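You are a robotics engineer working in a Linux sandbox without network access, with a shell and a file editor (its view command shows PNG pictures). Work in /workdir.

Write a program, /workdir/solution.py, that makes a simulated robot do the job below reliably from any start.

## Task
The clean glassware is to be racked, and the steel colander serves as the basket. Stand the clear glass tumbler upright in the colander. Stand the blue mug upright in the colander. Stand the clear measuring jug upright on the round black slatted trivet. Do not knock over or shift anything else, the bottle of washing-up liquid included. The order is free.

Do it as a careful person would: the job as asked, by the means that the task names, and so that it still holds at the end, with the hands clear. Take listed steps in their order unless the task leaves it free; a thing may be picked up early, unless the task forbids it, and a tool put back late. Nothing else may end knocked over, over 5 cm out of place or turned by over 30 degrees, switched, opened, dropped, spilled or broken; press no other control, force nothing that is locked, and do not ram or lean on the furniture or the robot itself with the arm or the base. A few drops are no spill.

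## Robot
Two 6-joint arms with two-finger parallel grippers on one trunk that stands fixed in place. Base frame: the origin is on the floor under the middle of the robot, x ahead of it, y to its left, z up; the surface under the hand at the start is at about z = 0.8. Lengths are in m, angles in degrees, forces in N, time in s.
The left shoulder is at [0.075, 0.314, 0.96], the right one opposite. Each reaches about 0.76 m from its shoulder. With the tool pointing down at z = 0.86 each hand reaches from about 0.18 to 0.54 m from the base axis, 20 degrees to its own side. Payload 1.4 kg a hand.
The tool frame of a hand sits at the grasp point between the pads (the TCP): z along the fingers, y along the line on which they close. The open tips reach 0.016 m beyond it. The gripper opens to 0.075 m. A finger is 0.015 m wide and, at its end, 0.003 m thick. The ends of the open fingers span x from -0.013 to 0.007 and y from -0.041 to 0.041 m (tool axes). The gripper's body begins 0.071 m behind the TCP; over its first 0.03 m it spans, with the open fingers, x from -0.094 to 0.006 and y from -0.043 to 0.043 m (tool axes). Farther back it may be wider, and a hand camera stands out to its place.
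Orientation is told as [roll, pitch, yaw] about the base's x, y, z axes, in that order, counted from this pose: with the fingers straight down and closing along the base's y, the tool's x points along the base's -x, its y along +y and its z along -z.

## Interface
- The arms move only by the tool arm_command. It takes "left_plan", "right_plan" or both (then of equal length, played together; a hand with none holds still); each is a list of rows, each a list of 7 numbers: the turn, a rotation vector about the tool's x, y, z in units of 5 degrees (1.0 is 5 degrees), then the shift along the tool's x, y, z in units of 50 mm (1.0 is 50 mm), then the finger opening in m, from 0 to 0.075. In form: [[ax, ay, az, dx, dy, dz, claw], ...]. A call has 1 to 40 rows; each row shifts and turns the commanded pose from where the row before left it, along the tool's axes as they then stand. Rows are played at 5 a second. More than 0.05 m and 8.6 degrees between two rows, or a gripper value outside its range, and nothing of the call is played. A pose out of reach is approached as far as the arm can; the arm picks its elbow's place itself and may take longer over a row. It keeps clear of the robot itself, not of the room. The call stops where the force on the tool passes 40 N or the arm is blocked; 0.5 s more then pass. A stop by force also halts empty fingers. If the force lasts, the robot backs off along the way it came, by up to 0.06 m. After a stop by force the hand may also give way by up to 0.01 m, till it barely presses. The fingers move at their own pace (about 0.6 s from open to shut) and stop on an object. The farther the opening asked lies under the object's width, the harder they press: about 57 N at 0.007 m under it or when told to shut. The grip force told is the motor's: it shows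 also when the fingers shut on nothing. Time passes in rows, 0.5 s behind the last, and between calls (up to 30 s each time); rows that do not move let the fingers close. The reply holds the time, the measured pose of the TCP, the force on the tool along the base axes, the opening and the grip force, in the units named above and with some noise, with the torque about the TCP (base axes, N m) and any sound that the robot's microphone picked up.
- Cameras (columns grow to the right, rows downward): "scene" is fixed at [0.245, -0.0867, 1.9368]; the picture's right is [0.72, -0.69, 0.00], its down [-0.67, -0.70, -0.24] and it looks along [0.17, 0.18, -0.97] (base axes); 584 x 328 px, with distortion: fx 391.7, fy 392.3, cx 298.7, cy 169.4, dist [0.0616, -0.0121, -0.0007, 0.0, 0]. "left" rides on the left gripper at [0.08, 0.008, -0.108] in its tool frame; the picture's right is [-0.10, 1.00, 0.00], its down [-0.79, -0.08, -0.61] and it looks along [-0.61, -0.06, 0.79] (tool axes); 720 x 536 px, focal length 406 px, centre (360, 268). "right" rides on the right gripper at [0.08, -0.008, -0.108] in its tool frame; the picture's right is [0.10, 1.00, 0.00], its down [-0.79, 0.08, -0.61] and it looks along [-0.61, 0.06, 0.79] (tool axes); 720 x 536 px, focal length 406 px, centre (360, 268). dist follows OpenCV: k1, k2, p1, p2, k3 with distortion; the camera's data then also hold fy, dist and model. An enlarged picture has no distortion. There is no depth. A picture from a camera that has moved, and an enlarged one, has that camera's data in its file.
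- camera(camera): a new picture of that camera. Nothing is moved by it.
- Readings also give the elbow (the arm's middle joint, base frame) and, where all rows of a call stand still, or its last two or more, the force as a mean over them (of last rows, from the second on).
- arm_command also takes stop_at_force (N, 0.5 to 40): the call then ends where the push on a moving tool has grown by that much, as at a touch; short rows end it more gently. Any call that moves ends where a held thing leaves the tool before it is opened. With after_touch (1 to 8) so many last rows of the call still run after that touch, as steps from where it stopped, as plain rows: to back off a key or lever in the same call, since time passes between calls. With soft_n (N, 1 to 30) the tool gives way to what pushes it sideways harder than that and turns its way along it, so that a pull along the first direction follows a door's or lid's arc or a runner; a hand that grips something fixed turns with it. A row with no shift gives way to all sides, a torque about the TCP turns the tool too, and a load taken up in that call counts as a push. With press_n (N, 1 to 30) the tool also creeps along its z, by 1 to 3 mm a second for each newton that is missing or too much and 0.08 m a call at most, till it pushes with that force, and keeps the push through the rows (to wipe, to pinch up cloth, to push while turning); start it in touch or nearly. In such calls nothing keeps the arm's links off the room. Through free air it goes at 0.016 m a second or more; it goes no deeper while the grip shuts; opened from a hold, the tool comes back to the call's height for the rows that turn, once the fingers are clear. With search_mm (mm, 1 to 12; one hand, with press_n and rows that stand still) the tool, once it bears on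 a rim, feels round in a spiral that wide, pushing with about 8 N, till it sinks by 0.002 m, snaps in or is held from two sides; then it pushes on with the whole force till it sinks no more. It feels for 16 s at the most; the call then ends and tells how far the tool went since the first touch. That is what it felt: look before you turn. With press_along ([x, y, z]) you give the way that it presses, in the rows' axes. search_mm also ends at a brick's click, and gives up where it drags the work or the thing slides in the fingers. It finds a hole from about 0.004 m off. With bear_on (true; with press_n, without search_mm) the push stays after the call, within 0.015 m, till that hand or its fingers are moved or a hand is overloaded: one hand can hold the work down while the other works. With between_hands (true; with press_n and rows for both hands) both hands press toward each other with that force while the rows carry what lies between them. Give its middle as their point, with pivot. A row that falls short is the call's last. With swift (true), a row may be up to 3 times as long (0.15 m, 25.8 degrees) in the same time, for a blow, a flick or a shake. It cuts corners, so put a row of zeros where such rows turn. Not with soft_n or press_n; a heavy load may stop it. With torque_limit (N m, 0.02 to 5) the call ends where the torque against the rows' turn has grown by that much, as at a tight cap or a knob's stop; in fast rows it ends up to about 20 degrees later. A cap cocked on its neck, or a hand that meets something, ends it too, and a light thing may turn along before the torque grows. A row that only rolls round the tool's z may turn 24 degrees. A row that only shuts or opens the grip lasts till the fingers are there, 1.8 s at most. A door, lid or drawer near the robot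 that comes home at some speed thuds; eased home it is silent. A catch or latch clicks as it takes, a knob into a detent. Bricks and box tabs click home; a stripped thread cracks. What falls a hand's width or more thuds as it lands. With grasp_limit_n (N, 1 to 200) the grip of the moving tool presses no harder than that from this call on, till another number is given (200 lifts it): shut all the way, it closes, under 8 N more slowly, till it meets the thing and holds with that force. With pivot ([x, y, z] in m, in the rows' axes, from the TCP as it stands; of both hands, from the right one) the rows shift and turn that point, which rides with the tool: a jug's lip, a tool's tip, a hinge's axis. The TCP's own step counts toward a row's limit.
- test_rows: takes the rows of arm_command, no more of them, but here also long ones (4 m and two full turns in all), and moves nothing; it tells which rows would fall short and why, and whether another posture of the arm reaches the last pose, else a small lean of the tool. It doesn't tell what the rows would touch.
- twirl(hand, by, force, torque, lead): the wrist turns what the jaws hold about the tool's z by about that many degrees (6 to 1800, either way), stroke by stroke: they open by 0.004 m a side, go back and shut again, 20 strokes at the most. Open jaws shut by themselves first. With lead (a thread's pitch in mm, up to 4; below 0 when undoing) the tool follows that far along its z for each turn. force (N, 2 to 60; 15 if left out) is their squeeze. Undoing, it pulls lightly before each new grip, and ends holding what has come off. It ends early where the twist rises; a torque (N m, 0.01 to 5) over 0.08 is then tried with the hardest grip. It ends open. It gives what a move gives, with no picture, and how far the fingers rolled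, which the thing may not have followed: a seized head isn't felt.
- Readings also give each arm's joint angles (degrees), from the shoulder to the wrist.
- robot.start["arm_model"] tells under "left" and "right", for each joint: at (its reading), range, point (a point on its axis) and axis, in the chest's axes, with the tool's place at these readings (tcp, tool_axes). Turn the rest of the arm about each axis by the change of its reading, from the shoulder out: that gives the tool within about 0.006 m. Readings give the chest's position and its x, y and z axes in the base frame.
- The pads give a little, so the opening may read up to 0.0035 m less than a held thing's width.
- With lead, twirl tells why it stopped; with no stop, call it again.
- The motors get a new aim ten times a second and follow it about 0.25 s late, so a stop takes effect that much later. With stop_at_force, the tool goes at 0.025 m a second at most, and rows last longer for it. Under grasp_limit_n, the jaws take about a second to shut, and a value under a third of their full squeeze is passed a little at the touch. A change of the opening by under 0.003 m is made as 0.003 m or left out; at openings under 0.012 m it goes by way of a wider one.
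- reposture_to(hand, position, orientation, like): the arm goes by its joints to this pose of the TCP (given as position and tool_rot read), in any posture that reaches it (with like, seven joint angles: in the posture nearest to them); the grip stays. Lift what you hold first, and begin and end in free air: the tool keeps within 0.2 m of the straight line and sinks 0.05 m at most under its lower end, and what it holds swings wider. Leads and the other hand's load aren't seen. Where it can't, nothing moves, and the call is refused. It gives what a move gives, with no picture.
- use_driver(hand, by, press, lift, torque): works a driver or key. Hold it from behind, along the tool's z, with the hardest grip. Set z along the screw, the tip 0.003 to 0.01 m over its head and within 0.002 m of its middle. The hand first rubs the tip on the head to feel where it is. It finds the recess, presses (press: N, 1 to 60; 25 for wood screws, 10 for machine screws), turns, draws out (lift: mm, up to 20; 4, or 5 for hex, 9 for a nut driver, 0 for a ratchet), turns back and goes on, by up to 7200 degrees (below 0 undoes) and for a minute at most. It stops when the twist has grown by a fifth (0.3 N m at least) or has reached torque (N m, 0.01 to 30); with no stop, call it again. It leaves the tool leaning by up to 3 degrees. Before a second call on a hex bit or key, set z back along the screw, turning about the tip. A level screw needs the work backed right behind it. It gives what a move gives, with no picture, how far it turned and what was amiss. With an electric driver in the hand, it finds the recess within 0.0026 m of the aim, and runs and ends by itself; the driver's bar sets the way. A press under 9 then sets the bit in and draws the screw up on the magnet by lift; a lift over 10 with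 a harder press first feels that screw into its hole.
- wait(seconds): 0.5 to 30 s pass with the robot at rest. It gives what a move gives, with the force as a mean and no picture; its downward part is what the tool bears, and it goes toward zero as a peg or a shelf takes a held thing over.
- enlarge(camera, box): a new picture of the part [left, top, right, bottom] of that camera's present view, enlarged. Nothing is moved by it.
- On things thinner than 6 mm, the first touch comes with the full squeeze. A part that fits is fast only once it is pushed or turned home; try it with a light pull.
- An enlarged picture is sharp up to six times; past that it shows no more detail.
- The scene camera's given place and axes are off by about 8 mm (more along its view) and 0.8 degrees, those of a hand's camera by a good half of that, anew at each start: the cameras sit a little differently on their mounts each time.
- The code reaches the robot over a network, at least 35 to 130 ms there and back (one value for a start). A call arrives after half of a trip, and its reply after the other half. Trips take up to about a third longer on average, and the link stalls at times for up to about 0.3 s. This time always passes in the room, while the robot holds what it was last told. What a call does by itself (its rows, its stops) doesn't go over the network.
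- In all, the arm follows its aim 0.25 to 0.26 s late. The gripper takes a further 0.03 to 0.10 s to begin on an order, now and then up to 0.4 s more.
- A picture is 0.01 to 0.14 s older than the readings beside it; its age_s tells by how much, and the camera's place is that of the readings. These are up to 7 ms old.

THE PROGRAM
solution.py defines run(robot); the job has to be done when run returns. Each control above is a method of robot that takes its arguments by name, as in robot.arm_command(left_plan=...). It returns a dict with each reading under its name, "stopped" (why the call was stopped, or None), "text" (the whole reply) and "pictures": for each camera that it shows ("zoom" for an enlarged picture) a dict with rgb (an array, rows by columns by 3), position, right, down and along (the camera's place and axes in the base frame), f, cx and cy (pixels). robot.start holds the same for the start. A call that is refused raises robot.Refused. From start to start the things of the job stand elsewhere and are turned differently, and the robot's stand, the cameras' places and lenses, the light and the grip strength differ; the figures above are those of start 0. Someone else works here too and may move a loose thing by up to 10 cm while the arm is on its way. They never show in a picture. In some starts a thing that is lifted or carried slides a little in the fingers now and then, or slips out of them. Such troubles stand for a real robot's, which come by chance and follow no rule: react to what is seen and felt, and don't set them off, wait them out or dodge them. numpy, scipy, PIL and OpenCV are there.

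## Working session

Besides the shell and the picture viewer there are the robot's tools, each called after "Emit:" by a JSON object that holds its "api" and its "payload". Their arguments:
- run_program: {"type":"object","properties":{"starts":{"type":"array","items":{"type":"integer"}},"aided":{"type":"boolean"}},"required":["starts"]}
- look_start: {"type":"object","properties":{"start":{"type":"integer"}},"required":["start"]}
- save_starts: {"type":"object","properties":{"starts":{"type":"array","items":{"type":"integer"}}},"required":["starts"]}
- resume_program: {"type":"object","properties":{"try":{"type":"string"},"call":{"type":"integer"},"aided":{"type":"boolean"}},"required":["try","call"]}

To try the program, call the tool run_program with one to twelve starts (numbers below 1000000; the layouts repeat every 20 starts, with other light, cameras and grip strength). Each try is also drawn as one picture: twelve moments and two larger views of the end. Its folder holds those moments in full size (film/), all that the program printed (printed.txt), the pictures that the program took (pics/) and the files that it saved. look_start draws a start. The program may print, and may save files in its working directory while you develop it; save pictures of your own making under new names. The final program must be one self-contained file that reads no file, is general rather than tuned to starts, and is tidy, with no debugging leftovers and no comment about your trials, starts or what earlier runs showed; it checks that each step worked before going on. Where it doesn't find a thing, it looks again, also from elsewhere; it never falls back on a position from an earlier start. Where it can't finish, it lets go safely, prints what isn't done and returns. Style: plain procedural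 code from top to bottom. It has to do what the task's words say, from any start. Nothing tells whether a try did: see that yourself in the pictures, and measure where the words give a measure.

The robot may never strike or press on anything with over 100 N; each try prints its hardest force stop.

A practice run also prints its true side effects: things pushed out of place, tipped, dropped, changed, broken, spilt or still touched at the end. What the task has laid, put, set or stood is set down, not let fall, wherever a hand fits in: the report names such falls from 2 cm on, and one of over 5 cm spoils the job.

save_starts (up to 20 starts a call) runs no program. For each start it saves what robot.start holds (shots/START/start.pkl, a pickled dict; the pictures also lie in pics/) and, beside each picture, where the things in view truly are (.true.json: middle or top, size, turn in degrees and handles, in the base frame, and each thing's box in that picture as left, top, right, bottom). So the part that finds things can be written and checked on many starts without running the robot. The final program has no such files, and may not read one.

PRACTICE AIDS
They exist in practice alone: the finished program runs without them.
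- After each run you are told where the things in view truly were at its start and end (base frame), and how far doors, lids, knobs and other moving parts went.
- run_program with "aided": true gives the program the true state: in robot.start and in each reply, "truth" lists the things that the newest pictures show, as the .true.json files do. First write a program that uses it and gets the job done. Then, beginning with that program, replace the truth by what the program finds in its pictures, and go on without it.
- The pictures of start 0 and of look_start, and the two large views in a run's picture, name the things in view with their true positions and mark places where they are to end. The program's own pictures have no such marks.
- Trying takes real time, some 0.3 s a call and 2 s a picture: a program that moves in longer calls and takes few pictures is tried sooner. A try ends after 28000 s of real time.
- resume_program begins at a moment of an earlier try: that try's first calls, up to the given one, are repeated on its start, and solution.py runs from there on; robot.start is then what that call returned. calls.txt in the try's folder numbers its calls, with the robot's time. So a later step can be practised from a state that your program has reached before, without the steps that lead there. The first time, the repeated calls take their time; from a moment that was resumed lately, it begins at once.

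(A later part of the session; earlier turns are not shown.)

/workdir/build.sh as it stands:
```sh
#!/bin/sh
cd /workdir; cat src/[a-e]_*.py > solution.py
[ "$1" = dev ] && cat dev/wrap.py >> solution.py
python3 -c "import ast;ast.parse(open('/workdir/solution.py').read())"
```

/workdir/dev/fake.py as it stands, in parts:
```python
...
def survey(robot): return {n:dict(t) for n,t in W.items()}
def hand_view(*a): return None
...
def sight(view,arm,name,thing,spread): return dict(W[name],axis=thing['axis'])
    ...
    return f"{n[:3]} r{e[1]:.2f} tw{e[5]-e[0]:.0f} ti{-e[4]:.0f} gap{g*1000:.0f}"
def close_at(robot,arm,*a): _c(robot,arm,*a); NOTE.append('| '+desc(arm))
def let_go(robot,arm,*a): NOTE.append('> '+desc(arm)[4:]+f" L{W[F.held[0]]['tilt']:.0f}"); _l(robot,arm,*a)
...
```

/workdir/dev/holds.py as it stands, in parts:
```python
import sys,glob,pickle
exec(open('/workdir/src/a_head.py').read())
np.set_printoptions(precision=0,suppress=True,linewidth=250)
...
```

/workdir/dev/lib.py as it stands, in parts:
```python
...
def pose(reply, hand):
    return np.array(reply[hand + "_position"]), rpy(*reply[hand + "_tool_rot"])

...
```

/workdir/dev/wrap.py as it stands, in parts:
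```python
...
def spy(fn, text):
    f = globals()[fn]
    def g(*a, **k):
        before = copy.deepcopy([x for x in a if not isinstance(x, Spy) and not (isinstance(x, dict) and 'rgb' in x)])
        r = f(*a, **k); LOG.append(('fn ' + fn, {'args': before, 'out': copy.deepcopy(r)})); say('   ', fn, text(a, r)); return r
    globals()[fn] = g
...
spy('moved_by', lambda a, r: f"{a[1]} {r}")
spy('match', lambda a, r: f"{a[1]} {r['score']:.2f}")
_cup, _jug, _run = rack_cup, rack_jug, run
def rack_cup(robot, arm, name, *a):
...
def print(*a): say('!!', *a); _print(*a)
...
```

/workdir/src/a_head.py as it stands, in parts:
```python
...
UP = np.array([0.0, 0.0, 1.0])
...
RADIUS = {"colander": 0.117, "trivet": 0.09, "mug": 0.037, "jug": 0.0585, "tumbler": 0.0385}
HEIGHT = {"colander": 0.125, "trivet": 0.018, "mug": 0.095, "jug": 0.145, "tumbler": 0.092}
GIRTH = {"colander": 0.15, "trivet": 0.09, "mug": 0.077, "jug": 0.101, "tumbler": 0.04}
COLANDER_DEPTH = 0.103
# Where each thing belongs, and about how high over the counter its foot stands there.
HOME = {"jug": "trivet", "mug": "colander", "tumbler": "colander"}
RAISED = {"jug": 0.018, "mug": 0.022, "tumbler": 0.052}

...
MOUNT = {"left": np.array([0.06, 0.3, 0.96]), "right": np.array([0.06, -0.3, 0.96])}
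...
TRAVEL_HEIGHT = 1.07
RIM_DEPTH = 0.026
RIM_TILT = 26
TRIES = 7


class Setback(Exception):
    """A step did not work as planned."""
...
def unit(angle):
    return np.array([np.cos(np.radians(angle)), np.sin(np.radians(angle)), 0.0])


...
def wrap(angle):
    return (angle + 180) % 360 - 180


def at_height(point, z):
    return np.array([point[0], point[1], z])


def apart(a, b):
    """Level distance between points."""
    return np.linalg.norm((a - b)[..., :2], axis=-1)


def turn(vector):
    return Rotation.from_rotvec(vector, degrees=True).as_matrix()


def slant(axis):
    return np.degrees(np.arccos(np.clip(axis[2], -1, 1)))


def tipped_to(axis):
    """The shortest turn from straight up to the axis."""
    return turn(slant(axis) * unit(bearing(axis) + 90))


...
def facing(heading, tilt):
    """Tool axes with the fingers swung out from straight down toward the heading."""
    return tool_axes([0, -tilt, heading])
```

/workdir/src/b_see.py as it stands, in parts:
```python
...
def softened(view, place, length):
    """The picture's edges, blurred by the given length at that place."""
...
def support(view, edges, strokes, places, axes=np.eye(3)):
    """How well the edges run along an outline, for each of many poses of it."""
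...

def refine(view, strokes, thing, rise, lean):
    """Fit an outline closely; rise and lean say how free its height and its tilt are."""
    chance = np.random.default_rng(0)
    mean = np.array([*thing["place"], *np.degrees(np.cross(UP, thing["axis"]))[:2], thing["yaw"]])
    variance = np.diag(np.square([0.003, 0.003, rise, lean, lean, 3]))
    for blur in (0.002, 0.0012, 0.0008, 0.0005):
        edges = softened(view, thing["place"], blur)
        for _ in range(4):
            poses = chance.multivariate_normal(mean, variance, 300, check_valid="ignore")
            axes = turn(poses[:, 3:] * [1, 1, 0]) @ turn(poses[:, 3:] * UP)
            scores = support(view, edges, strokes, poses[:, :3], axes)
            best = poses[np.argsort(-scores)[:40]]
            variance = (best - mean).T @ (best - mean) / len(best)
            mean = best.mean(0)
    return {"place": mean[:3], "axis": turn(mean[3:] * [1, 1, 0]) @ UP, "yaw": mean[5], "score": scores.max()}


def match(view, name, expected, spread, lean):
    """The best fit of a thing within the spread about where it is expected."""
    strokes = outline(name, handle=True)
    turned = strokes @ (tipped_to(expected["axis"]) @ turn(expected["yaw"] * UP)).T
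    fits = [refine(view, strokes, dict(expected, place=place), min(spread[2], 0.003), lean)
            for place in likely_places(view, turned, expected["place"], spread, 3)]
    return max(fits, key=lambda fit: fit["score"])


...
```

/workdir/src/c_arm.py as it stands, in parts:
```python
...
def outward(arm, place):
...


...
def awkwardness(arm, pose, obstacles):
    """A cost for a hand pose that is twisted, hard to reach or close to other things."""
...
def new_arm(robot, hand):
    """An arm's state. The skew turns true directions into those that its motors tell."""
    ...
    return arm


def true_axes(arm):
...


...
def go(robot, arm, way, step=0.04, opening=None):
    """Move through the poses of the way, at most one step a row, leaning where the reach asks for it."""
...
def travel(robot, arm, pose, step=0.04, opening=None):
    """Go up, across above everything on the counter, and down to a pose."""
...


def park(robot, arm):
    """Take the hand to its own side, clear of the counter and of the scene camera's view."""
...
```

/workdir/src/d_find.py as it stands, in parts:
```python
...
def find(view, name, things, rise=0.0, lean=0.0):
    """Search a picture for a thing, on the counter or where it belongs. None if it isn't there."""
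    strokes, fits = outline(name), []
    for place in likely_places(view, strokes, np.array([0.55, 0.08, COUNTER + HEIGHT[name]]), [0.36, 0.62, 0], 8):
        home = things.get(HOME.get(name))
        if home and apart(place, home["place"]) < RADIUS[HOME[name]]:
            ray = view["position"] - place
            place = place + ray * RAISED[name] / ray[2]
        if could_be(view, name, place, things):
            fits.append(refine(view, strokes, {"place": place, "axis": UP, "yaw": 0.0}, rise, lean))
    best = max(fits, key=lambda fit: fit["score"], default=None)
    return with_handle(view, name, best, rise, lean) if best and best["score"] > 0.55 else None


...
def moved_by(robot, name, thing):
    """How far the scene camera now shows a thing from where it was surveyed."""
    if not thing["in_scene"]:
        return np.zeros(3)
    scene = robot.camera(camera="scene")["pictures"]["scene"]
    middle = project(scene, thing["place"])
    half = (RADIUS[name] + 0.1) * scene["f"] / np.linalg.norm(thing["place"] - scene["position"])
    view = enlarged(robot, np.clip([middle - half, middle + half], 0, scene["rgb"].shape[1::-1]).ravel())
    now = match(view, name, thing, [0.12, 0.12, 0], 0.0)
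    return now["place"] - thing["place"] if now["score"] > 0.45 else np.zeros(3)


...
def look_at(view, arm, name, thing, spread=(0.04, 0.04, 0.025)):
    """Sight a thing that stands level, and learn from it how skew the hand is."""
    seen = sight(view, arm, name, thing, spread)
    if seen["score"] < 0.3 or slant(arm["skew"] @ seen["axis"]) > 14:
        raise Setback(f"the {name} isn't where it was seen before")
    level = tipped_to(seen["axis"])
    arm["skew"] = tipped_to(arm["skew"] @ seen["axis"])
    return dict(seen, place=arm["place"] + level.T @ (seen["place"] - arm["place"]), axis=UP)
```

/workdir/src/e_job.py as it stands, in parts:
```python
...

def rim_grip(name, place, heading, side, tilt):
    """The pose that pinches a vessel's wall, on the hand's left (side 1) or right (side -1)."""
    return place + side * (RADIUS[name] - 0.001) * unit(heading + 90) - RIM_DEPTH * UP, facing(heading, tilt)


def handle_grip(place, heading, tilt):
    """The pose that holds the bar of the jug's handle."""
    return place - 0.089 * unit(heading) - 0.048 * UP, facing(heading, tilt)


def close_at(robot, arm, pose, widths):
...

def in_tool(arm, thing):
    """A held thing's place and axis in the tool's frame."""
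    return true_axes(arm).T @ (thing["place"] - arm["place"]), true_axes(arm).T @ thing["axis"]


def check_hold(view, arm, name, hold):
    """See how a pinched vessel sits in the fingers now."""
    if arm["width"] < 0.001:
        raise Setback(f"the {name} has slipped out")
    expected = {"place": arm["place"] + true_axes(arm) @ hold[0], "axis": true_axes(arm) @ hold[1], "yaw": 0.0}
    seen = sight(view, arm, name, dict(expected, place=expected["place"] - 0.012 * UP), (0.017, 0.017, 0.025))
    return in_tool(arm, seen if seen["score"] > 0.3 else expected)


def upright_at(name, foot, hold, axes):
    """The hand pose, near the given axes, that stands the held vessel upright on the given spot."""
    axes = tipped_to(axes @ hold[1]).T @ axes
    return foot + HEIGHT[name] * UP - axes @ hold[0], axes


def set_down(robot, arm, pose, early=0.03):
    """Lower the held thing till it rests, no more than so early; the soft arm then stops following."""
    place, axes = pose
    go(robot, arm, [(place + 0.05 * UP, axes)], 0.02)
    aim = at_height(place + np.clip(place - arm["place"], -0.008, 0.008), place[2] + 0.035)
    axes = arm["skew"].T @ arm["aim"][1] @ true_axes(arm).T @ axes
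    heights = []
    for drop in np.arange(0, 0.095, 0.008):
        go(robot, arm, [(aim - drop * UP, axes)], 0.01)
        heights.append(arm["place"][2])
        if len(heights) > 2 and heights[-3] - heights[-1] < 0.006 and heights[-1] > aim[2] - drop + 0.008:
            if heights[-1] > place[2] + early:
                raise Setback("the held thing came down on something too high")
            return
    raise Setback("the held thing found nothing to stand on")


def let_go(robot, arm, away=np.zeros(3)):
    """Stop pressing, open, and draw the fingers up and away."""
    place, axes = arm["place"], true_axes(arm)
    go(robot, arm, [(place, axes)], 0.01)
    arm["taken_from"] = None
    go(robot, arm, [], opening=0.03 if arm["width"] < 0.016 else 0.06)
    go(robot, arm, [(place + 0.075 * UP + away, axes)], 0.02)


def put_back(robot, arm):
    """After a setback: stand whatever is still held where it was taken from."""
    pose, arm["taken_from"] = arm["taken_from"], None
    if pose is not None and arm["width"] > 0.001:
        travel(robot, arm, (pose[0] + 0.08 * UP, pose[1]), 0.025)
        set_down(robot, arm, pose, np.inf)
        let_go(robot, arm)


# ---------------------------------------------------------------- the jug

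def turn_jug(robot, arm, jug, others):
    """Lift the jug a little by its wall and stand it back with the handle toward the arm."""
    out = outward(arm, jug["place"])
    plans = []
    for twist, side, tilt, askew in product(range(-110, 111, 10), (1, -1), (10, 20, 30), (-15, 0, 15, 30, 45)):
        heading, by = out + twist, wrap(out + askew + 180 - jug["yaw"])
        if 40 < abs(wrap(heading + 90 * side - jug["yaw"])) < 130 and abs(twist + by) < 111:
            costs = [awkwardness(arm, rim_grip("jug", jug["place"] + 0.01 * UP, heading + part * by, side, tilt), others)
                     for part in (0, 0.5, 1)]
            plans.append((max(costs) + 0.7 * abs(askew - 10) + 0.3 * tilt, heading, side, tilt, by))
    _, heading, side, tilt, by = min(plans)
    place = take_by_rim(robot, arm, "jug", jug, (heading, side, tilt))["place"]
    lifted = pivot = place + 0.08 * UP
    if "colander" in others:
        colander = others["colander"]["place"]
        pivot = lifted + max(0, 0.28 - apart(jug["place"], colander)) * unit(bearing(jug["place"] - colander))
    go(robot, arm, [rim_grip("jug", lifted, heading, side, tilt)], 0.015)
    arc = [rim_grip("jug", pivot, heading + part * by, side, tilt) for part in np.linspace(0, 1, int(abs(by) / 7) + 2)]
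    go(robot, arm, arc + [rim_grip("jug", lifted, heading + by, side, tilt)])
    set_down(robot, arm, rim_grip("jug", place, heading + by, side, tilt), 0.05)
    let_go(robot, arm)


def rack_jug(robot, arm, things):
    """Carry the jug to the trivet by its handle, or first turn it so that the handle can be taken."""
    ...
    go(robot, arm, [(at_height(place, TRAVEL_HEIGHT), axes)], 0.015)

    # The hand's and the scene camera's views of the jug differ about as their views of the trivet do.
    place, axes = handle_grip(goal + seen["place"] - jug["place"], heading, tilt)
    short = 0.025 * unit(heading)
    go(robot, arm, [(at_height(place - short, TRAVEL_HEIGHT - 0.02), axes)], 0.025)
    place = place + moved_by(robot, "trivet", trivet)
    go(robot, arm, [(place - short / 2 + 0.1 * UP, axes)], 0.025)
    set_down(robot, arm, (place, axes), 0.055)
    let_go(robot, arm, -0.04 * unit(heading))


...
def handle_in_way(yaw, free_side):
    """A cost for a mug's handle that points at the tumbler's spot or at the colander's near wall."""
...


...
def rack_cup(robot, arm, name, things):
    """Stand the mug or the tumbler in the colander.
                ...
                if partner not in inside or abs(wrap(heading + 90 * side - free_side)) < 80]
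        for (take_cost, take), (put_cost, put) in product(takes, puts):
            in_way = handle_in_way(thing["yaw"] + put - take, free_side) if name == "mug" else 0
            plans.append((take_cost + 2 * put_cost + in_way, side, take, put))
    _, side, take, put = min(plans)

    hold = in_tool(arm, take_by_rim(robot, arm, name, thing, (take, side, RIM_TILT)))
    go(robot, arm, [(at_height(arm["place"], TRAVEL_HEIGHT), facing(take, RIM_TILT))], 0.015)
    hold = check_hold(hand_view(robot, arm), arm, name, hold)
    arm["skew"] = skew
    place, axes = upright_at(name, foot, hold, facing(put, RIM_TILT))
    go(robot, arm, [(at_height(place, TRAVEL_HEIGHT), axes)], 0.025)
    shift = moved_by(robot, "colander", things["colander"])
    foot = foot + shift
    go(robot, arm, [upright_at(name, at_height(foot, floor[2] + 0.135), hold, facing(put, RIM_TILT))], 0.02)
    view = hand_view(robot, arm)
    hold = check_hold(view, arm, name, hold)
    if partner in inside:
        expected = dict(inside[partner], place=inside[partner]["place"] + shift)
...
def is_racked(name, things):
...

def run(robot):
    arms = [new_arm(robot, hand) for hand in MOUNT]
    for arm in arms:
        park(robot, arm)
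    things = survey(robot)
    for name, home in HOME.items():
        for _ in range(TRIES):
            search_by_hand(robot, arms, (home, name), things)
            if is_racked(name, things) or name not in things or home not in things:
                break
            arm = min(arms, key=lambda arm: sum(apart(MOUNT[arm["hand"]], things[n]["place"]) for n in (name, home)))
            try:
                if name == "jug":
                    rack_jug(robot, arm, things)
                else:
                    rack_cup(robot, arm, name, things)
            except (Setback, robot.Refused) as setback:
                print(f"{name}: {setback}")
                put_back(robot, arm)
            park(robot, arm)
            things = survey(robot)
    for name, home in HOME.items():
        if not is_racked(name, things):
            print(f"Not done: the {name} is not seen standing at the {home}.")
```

View /tmp/o.png

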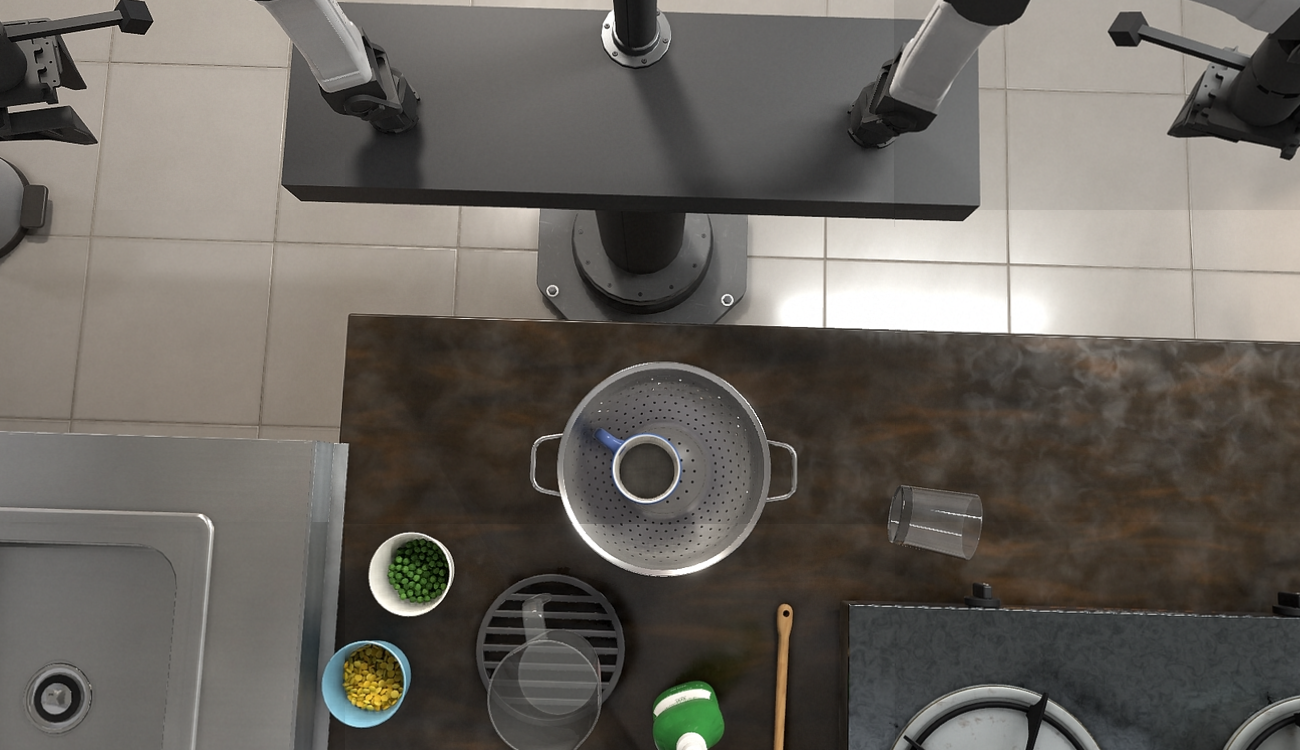

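```bash
cd /workdir && cp -r src /tmp/src_v1 && python3 - <<'E'
import re
def sub(f,a,b):
    s=open(f).read(); assert s.count(a)==1,(f,a,s.count(a)); open(f,'w').write(s.replace(a,b))
def between(f,a,b,new):
    s=open(f).read(); i=s.index(a); j=s.index(b,i) if b else len(s); open(f,'w').write(s[:i]+new+s[j:])
A,B,C,D,E='src/a_head.py','src/b_see.py','src/c_arm.py','src/d_find.py','src/e_job.py'
sub(A,'''RIM_DEPTH = 0.026
RIM_TILT = 26
TRIES = 7
''','''TRIES = 7
''')
sub(A,'''COLANDER_DEPTH = 0.103
''','''COLANDER_DEPTH = 0.103
# How well its outline must match for a thing to count as seen.
LEAST_SCORE = {"colander": 0.55, "trivet": 0.55, "mug": 0.7, "jug": 0.42, "tumbler": 0.48}
''')
between(B,'def refine','def match','''def refine(view, strokes, thing, rise, lean):
    """Fit an outline closely; rise and lean say how free its height and its tilt are."""
    chance, frame = np.random.default_rng(0), tipped_to(thing["axis"])
    mean = np.array([*thing["place"], 0, 0, thing["yaw"]])
    variance = np.diag(np.square([0.003, 0.003, rise, lean, lean, 3]))
    for blur in (0.002, 0.0012, 0.0008, 0.0005):
        edges = softened(view, thing["place"], blur)
        for _ in range(4):
            poses = chance.multivariate_normal(mean, variance, 300, check_valid="ignore")
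            axes = frame @ turn(poses[:, 3:] * [1, 1, 0]) @ turn(poses[:, 3:] * UP)
            scores = support(view, edges, strokes, poses[:, :3], axes)
            best = poses[np.argsort(-scores)[:40]]
            variance = (best - mean).T @ (best - mean) / len(best)
            mean = best.mean(0)
    return {"place": mean[:3], "axis": frame @ turn(mean[3:] * [1, 1, 0]) @ UP, "yaw": mean[5], "score": scores.max()}


''')
sub(D,'best["score"] > 0.55','best["score"] > LEAST_SCORE[name]')
sub(D,'now["score"] > 0.45','now["score"] > LEAST_SCORE[name]')
sub(D,'''seen["score"] < 0.3 or slant(arm["skew"] @ seen["axis"]) > 14''','''seen["score"] < LEAST_SCORE[name] or slant(arm["skew"] @ seen["axis"]) > 12''')

between(E,'def rim_grip','def handle_grip','''def rim_grip(name, place, heading, side, tilt):
    """The pose that pinches a vessel's wall, on the hand's left (side 1) or right (side -1).

    The steeper the fingers stand, the deeper they fit in.
    """
    depth = min(0.038, 0.0135 / np.tan(np.radians(abs(tilt))))
    return place + side * (RADIUS[name] - 0.002) * unit(heading + 90) - depth * UP, facing(heading, tilt)


''')
between(E,'def close_at','def in_tool','''def made_up(arm, pose, most):
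    """A pose that was just aimed at, overshot by as much as the soft arm lags behind it."""
    place, axes = pose
    return place + np.clip(place - arm["place"], -most, most), arm["skew"].T @ arm["aim"][1] @ true_axes(arm).T @ axes


def close_at(robot, arm, pose, widths):
    """Move the open fingers in, shut them, and check that they hold something that wide."""
    go(robot, arm, [pose], 0.012)
    lag = np.linalg.norm(arm["place"] - pose[0])
    if lag > 0.024:
        raise Setback("the fingers met something on their way in")
    if lag > 0.005:
        go(robot, arm, [made_up(arm, pose, 0.01)], 0.008)
    opening = arm["opening"]
    go(robot, arm, [], opening=0.0)
    if not widths[0] < arm["width"] < widths[1]:
        go(robot, arm, [], opening=opening)
        raise Setback("the fingers got no proper hold")
    arm["taken_from"] = arm["place"], true_axes(arm)


def take_by_rim(robot, arm, name, thing, grip):
    """Pinch a vessel's wall once two close looks agree on its place. Returns the vessel as last seen."""
    place, axes = rim_grip(name, thing["place"], *grip)
    travel(robot, arm, (at_height(place - 0.035 * unit(grip[0]), thing["place"][2] + 0.07), axes), opening=0.04)
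    thing = look_at(hand_view(robot, arm), arm, name, thing)
    for _ in range(4):
        before = thing["place"]
        go(robot, arm, [(at_height(rim_grip(name, before, *grip)[0], before[2] + 0.032), axes)], 0.025)
        thing = look_at(hand_view(robot, arm), arm, name, thing, (0.04, 0.04, 0.012))
        if apart(thing["place"], before) < 0.006:
            close_at(robot, arm, rim_grip(name, thing["place"], *grip), (0.001, 0.017))
            return thing
    raise Setback(f"the {name} doesn't stand still")


''')
between(E,'def check_hold','def upright_at','''def check_hold(view, arm, name, hold):
    """See how a pinched vessel sits in the fingers now: it may have slid down or swung."""
    if arm["width"] < 0.001:
        raise Setback(f"the {name} has slipped out")
    expected = {"place": arm["place"] + true_axes(arm) @ hold[0], "axis": true_axes(arm) @ hold[1], "yaw": 0.0}
    fits = [sight(view, arm, name, dict(expected, place=expected["place"] - slid * UP), (0.013, 0.013, 0.017))
            for slid in (0.005, 0.037)]
    seen = max(fits, key=lambda fit: fit["score"])
    return in_tool(arm, seen if seen["score"] > 0.3 else expected)


''')
between(E,'def set_down','# ---------------------------------------------------------------- the jug','''def set_down(robot, arm, pose, early=0.03):
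    """Lower the held thing till it rests, no more than so early; the soft arm then stops following."""
    above = pose[0] + (early + 0.02) * UP, pose[1]
    go(robot, arm, [above], 0.015)
    aim, axes = made_up(arm, above, 0.008)
    heights = []
    for height in np.arange(above[0][2] - 0.01, pose[0][2] - 0.065, -0.008):
        go(robot, arm, [(at_height(aim, height), axes)], 0.009)
        heights.append(arm["place"][2])
        if len(heights) > 2 and heights[-3] - heights[-1] < 0.006 and heights[-1] > height + 0.006:
            if heights[-1] > pose[0][2] + early:
                raise Setback("the held thing came down on something too high")
            return
    raise Setback("the held thing found nothing to stand on")


def let_go(robot, arm, away=np.zeros(3)):
    """Stop pressing, open, and draw the fingers up and away."""
    place, axes = arm["place"], true_axes(arm)
    go(robot, arm, [(place, axes)], 0.01)
    arm["taken_from"] = None
    go(robot, arm, [], opening=0.03 if arm["width"] < 0.017 else 0.06)
    go(robot, arm, [(place + 0.085 * UP + away, axes)], 0.015)


def clear_hand(robot, arm):
    """Stand whatever is still held where it was taken from, and park the arm."""
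    for _ in range(3):
        try:
            if arm["taken_from"] is not None and arm["width"] > 0.001:
                place, axes = arm["taken_from"]
                travel(robot, arm, (place + 0.1 * UP, axes), 0.025)
                set_down(robot, arm, (place, axes), 0.065)
                let_go(robot, arm)
            arm["taken_from"] = None
            park(robot, arm)
            return
        except (Setback, robot.Refused) as setback:
            print(f"{arm['hand']} hand: {setback}")
    raise Setback(f"the {arm['hand']} hand can't get clear")


''')
sub(E,'''    _, heading, side, tilt, by = min(plans)
    place = take''','''    if not plans:
        raise Setback("no grip turns the jug's handle toward the arm")
    _, heading, side, tilt, by = min(plans)
    place = take''')
sub(E,'''    set_down(robot, arm, (place, axes), 0.055)''','''    set_down(robot, arm, (place - short / 2, axes), 0.055)''')
between(E,'''    plans = []
    for side in (1, -1):''','''    hold = check_hold(hand_view''','''    plans = []
    for side, tilt in product((1, -1), (19, 23, 28, 34)):
        takes = [(awkwardness(arm, rim_grip(name, thing["place"], heading, side, tilt), others), heading)
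                 for heading in outward(arm, thing["place"]) + np.arange(-80, 81, 10)
                 if name != "mug" or abs(wrap(heading + 90 * side - thing["yaw"])) > 55]
        puts = [(awkwardness(arm, rim_grip(name, foot + HEIGHT[name] * UP, heading, side, tilt), {}), heading)
                for heading in out + np.arange(-70, 71, 10)
                if partner not in inside or abs(wrap(heading + 90 * side - free_side)) < 80]
        for (take_cost, take), (put_cost, put) in product(takes, puts):
            in_way = handle_in_way(thing["yaw"] + put - take, free_side) if name == "mug" else 0
            plans.append((take_cost + 2 * put_cost + in_way + 4 * tilt, side, tilt, take, put))
    _, side, tilt, take, put = min(plans)

    hold = in_tool(arm, take_by_rim(robot, arm, name, thing, (take, side, tilt)))
    go(robot, arm, [(at_height(arm["place"], TRAVEL_HEIGHT), facing(take, tilt))], 0.02)
''')
s=open(E).read().replace('RIM_TILT','tilt'); open(E,'w').write(s)
sub(E,'''    arm["skew"] = skew
''','''    if hold[0] @ hold[1] < 0.004:
        raise Setback(f"the {name} has slid to the fingertips")
    arm["skew"] = skew
''')
between(E,'def run(robot)',None,'''def run(robot):
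    arms = [new_arm(robot, hand) for hand in MOUNT]
    tries, things = dict.fromkeys(HOME, 0), {}
    try:
        for arm in arms:
            clear_hand(robot, arm)
        while True:
            things = survey(robot)
            name = next((name for name in HOME if tries[name] < TRIES and not is_racked(name, things)), None)
            if name is None:
                break
            tries[name] += 1
            if name not in things or HOME[name] not in things:
                tries[name] += 3
                continue
            arm = min(arms, key=lambda arm: sum(apart(MOUNT[arm["hand"]], things[n]["place"]) for n in (name, HOME[name])))
            try:
                if name == "jug":
                    rack_jug(robot, arm, things)
                else:
                    rack_cup(robot, arm, name, things)
            except (Setback, robot.Refused) as setback:
                print(f"{name}: {setback}")
            clear_hand(robot, arm)
    except (Setback, robot.Refused) as setback:
        print(f"Giving up: {setback}")
    for name, home in HOME.items():
        if not is_racked(name, things):
            print(f"Not done: the {name} is not seen standing at the {home}.")
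''')
E
cat > dev/ed.py <<'E'
def sub(f,a,b):
    s=open(f).read(); assert s.count(a)==1,(f,a,s.count(a)); open(f,'w').write(s.replace(a,b))
def between(f,a,b,new):
    s=open(f).read(); i=s.index(a); j=s.index(b,i) if b else len(s); open(f,'w').write(s[:i]+new+s[j:])
A,B,C,D,E=['/workdir/src/'+n for n in ('a_head.py','b_see.py','c_arm.py','d_find.py','e_job.py')]
W='/workdir/dev/wrap.py'
E
python3 dev/fake.py | cut -c1-230
```

```text
0 159s cpu 0.8 | jug r0.43 tw-81 ti10 gap52 > r0.32 tw55 ti10 gap111 L0 | jug r0.29 tw20 ti40 gap169 > r0.59 tw0 ti40 gap32 L0 | mug r0.31 tw-14 ti19 gap80 > r0.48 tw6 ti19 gap8 L0 | tum r0.50 tw-4 ti19 gap128 > r0.42 tw-0 ti19 ga
1 155s cpu 0.8 | jug r0.39 tw64 ti10 gap150 > r0.32 tw-18 ti10 gap165 L0 | jug r0.26 tw20 ti40 gap204 > r0.58 tw-0 ti40 gap53 L0 | mug r0.25 tw45 ti19 gap60 > r0.40 tw-3 ti19 gap8 L0 | tum r0.37 tw4 ti19 gap46 > r0.34 tw-3 ti19 ga
2 163s cpu 0.9 | jug r0.45 tw-55 ti10 gap48 > r0.36 tw54 ti10 gap88 L0 | jug r0.32 tw19 ti40 gap150 > r0.59 tw23 ti40 gap32 L0 | mug r0.39 tw68 ti19 gap5 > r0.54 tw8 ti19 gap8 L0 | tum r0.41 tw5 ti19 gap187 > r0.49 tw1 ti19 gap35 
3 160s cpu 0.9 | jug r0.41 tw55 ti10 gap89 > r0.34 tw-27 ti10 gap94 L0 | jug r0.28 tw20 ti46 gap117 > r0.63 tw17 ti46 gap38 L0 | mug r0.35 tw-25 ti19 gap76 > r0.53 tw-2 ti19 gap8 L0 | tum r0.47 tw-4 ti19 gap125 > r0.47 tw1 ti19 ga
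4 158s cpu 0.8 | jug r0.39 tw-45 ti10 gap166 > r0.46 tw39 ti10 gap162 L0 | jug r0.34 tw0 ti52 gap185 > r0.66 tw12 ti52 gap24 L0 | mug r0.34 tw-4 ti19 gap48 > r0.54 tw-5 ti19 gap8 L0 | tum r0.43 tw-5 ti19 gap174 > r0.49 tw1 ti19 ga
5 158s cpu 0.8 | jug r0.47 tw63 ti10 gap139 > r0.39 tw-27 ti10 gap147 L0 | jug r0.33 tw19 ti49 gap167 > r0.64 tw0 ti49 gap34 L0 | mug r0.42 tw-81 ti19 gap116 > r0.51 tw8 ti19 gap8 L0 | tum r0.46 tw-5 ti19 gap47 > r0.46 tw0 ti19 ga
6 154s cpu 0.7 | jug r0.43 tw-34 ti20 gap134 > r0.50 tw35 ti20 gap168 L0 | jug r0.38 tw0 ti40 gap125 > r0.61 tw0 ti40 gap44 L0 | mug r0.32 tw-25 ti19 gap52 > r0.52 tw6 ti19 gap8 L0 | tum r0.55 tw6 ti19 gap69 > r0.46 tw1 ti19 gap35
7 122s cpu 0.4 | jug r0.36 tw-40 ti43 gap69 > r0.61 tw12 ti43 gap27 L0 | mug r0.31 tw4 ti19 gap98 > r0.50 tw-2 ti19 gap8 L0 | tum r0.48 tw-4 ti19 gap164 > r0.44 tw0 ti19 gap35 L0
8 159s cpu 0.7 | jug r0.45 tw90 ti10 gap125 > r0.37 tw-17 ti10 gap156 L0 | jug r0.30 tw19 ti40 gap186 > r0.60 tw18 ti40 gap30 L0 | mug r0.32 tw46 ti19 gap75 > r0.52 tw-2 ti19 gap8 L0 | tum r0.50 tw-4 ti19 gap81 > r0.47 tw1 ti19 ga
9 159s cpu 0.5 | jug r0.41 tw90 ti10 gap66 > r0.33 tw-22 ti10 gap122 L0 | jug r0.27 tw20 ti40 gap176 > r0.61 tw6 ti40 gap10 L0 | mug r0.38 tw15 ti19 gap42 > r0.52 tw-2 ti19 gap8 L0 | tum r0.41 tw5 ti19 gap56 > r0.47 tw1 ti19 gap35
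10 124s cpu 0.4 | jug r0.36 tw-44 ti46 gap40 > r0.63 tw0 ti46 gap37 L0 | mug r0.34 tw-25 ti19 gap119 > r0.53 tw6 ti19 gap8 L0 | tum r0.51 tw-4 ti19 gap38 > r0.48 tw1 ti19 gap35 L0
11 157s cpu 0.5 | jug r0.44 tw73 ti10 gap187 > r0.33 tw-86 ti10 gap170 L0 | jug r0.33 tw56 ti55 gap291 > r0.67 tw-0 ti55 gap77 L0 | mug r0.39 tw5 ti19 gap100 > r0.49 tw-2 ti19 gap8 L0 | tum r0.53 tw-4 ti19 gap37 > r0.44 tw0 ti19 g
12 158s cpu 0.6 | jug r0.37 tw-44 ti10 gap79 > r0.45 tw44 ti10 gap118 L0 | jug r0.32 tw-0 ti40 gap85 > r0.58 tw12 ti40 gap19 L0 | mug r0.27 tw-34 ti19 gap103 > r0.53 tw5 ti19 gap8 L0 | tum r0.45 tw-5 ti19 gap132 > r0.48 tw1 ti19 g
13 121s cpu 0.3 | jug r0.33 tw-37 ti43 gap107 > r0.61 tw12 ti43 gap27 L0 | mug r0.38 tw-63 ti19 gap33 > r0.49 tw8 ti19 gap8 L0 | tum r0.47 tw-4 ti19 gap131 > r0.44 tw0 ti19 gap35 L0
14 158s cpu 0.4 | jug r0.42 tw37 ti10 gap98 > r0.33 tw-94 ti10 gap52 L0 | jug r0.33 tw56 ti40 gap181 > r0.60 tw18 ti40 gap30 L0 | mug r0.37 tw-81 ti19 gap32 > r0.52 tw8 ti19 gap8 L0 | tum r0.49 tw-4 ti19 gap48 > r0.47 tw1 ti19 gap
15 121s cpu 0.4 | jug r0.35 tw-12 ti40 gap114 > r0.60 tw18 ti40 gap30 L0 | mug r0.31 tw14 ti19 gap126 > r0.52 tw-2 ti19 gap8 L0 | tum r0.49 tw-4 ti19 gap43 > r0.47 tw1 ti19 gap35 L0
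16 123s cpu 0.3 | jug r0.31 tw-69 ti43 gap57 > r0.62 tw12 ti43 gap26 L0 | mug r0.40 tw15 ti19 gap59 > r0.52 tw-2 ti19 gap8 L0 | tum r0.45 tw-5 ti19 gap36 > r0.47 tw1 ti19 gap35 L0
17 129s cpu 0.3 | jug r0.33 tw77 ti40 gap193 > r0.58 tw0 ti40 gap35 L0 | mug r0.40 tw72 ti19 gap38 > r0.50 tw-4 ti19 gap8 L0 | tum r0.49 tw-4 ti19 gap73 > r0.45 tw0 ti19 gap35 L0
18 167s cpu 0.7 | jug r0.44 tw99 ti10 gap50 > r0.36 tw-25 ti10 gap88 L0 | jug r0.30 tw19 ti46 gap117 > r0.63 tw23 ti46 gap22 L0 | mug r0.49 tw-81 ti19 gap19 > r0.54 tw29 ti19 gap8 L0 | tum r0.47 tw-4 ti19 gap195 > r0.50 tw1 ti19 g
19 160s cpu 0.6 | jug r0.39 tw99 ti10 gap144 > r0.31 tw-21 ti10 gap188 L0 | jug r0.25 tw20 ti40 gap214 > r0.59 tw23 ti40 gap32 L0 | mug r0.40 tw-25 ti19 gap80 > r0.54 tw8 ti19 gap8 L0 | tum r0.49 tw-4 ti19 gap65 > r0.49 tw1 ti19 g
```

```bash
cd /workdir && python3 - <<'E'
import sys; sys.path.insert(0,'dev')
from ed import *
sub(E,'min(0.038, 0.0135','min(PINCH_DEPTH[name], 0.0135')
sub(A,'''TRIES = 7
''','''# How far under the rim a wall is pinched; deeper in the mug, the hand camera would meet the colander.
PINCH_DEPTH = {"jug": 0.038, "mug": 0.032, "tumbler": 0.038}
TRIES = 7
''')
sub(W,'''spy('match', lambda a, r: f"{a[1]} {r['score']:.2f}")\n''','')
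E
./build.sh dev
```

```text
(no output)
```

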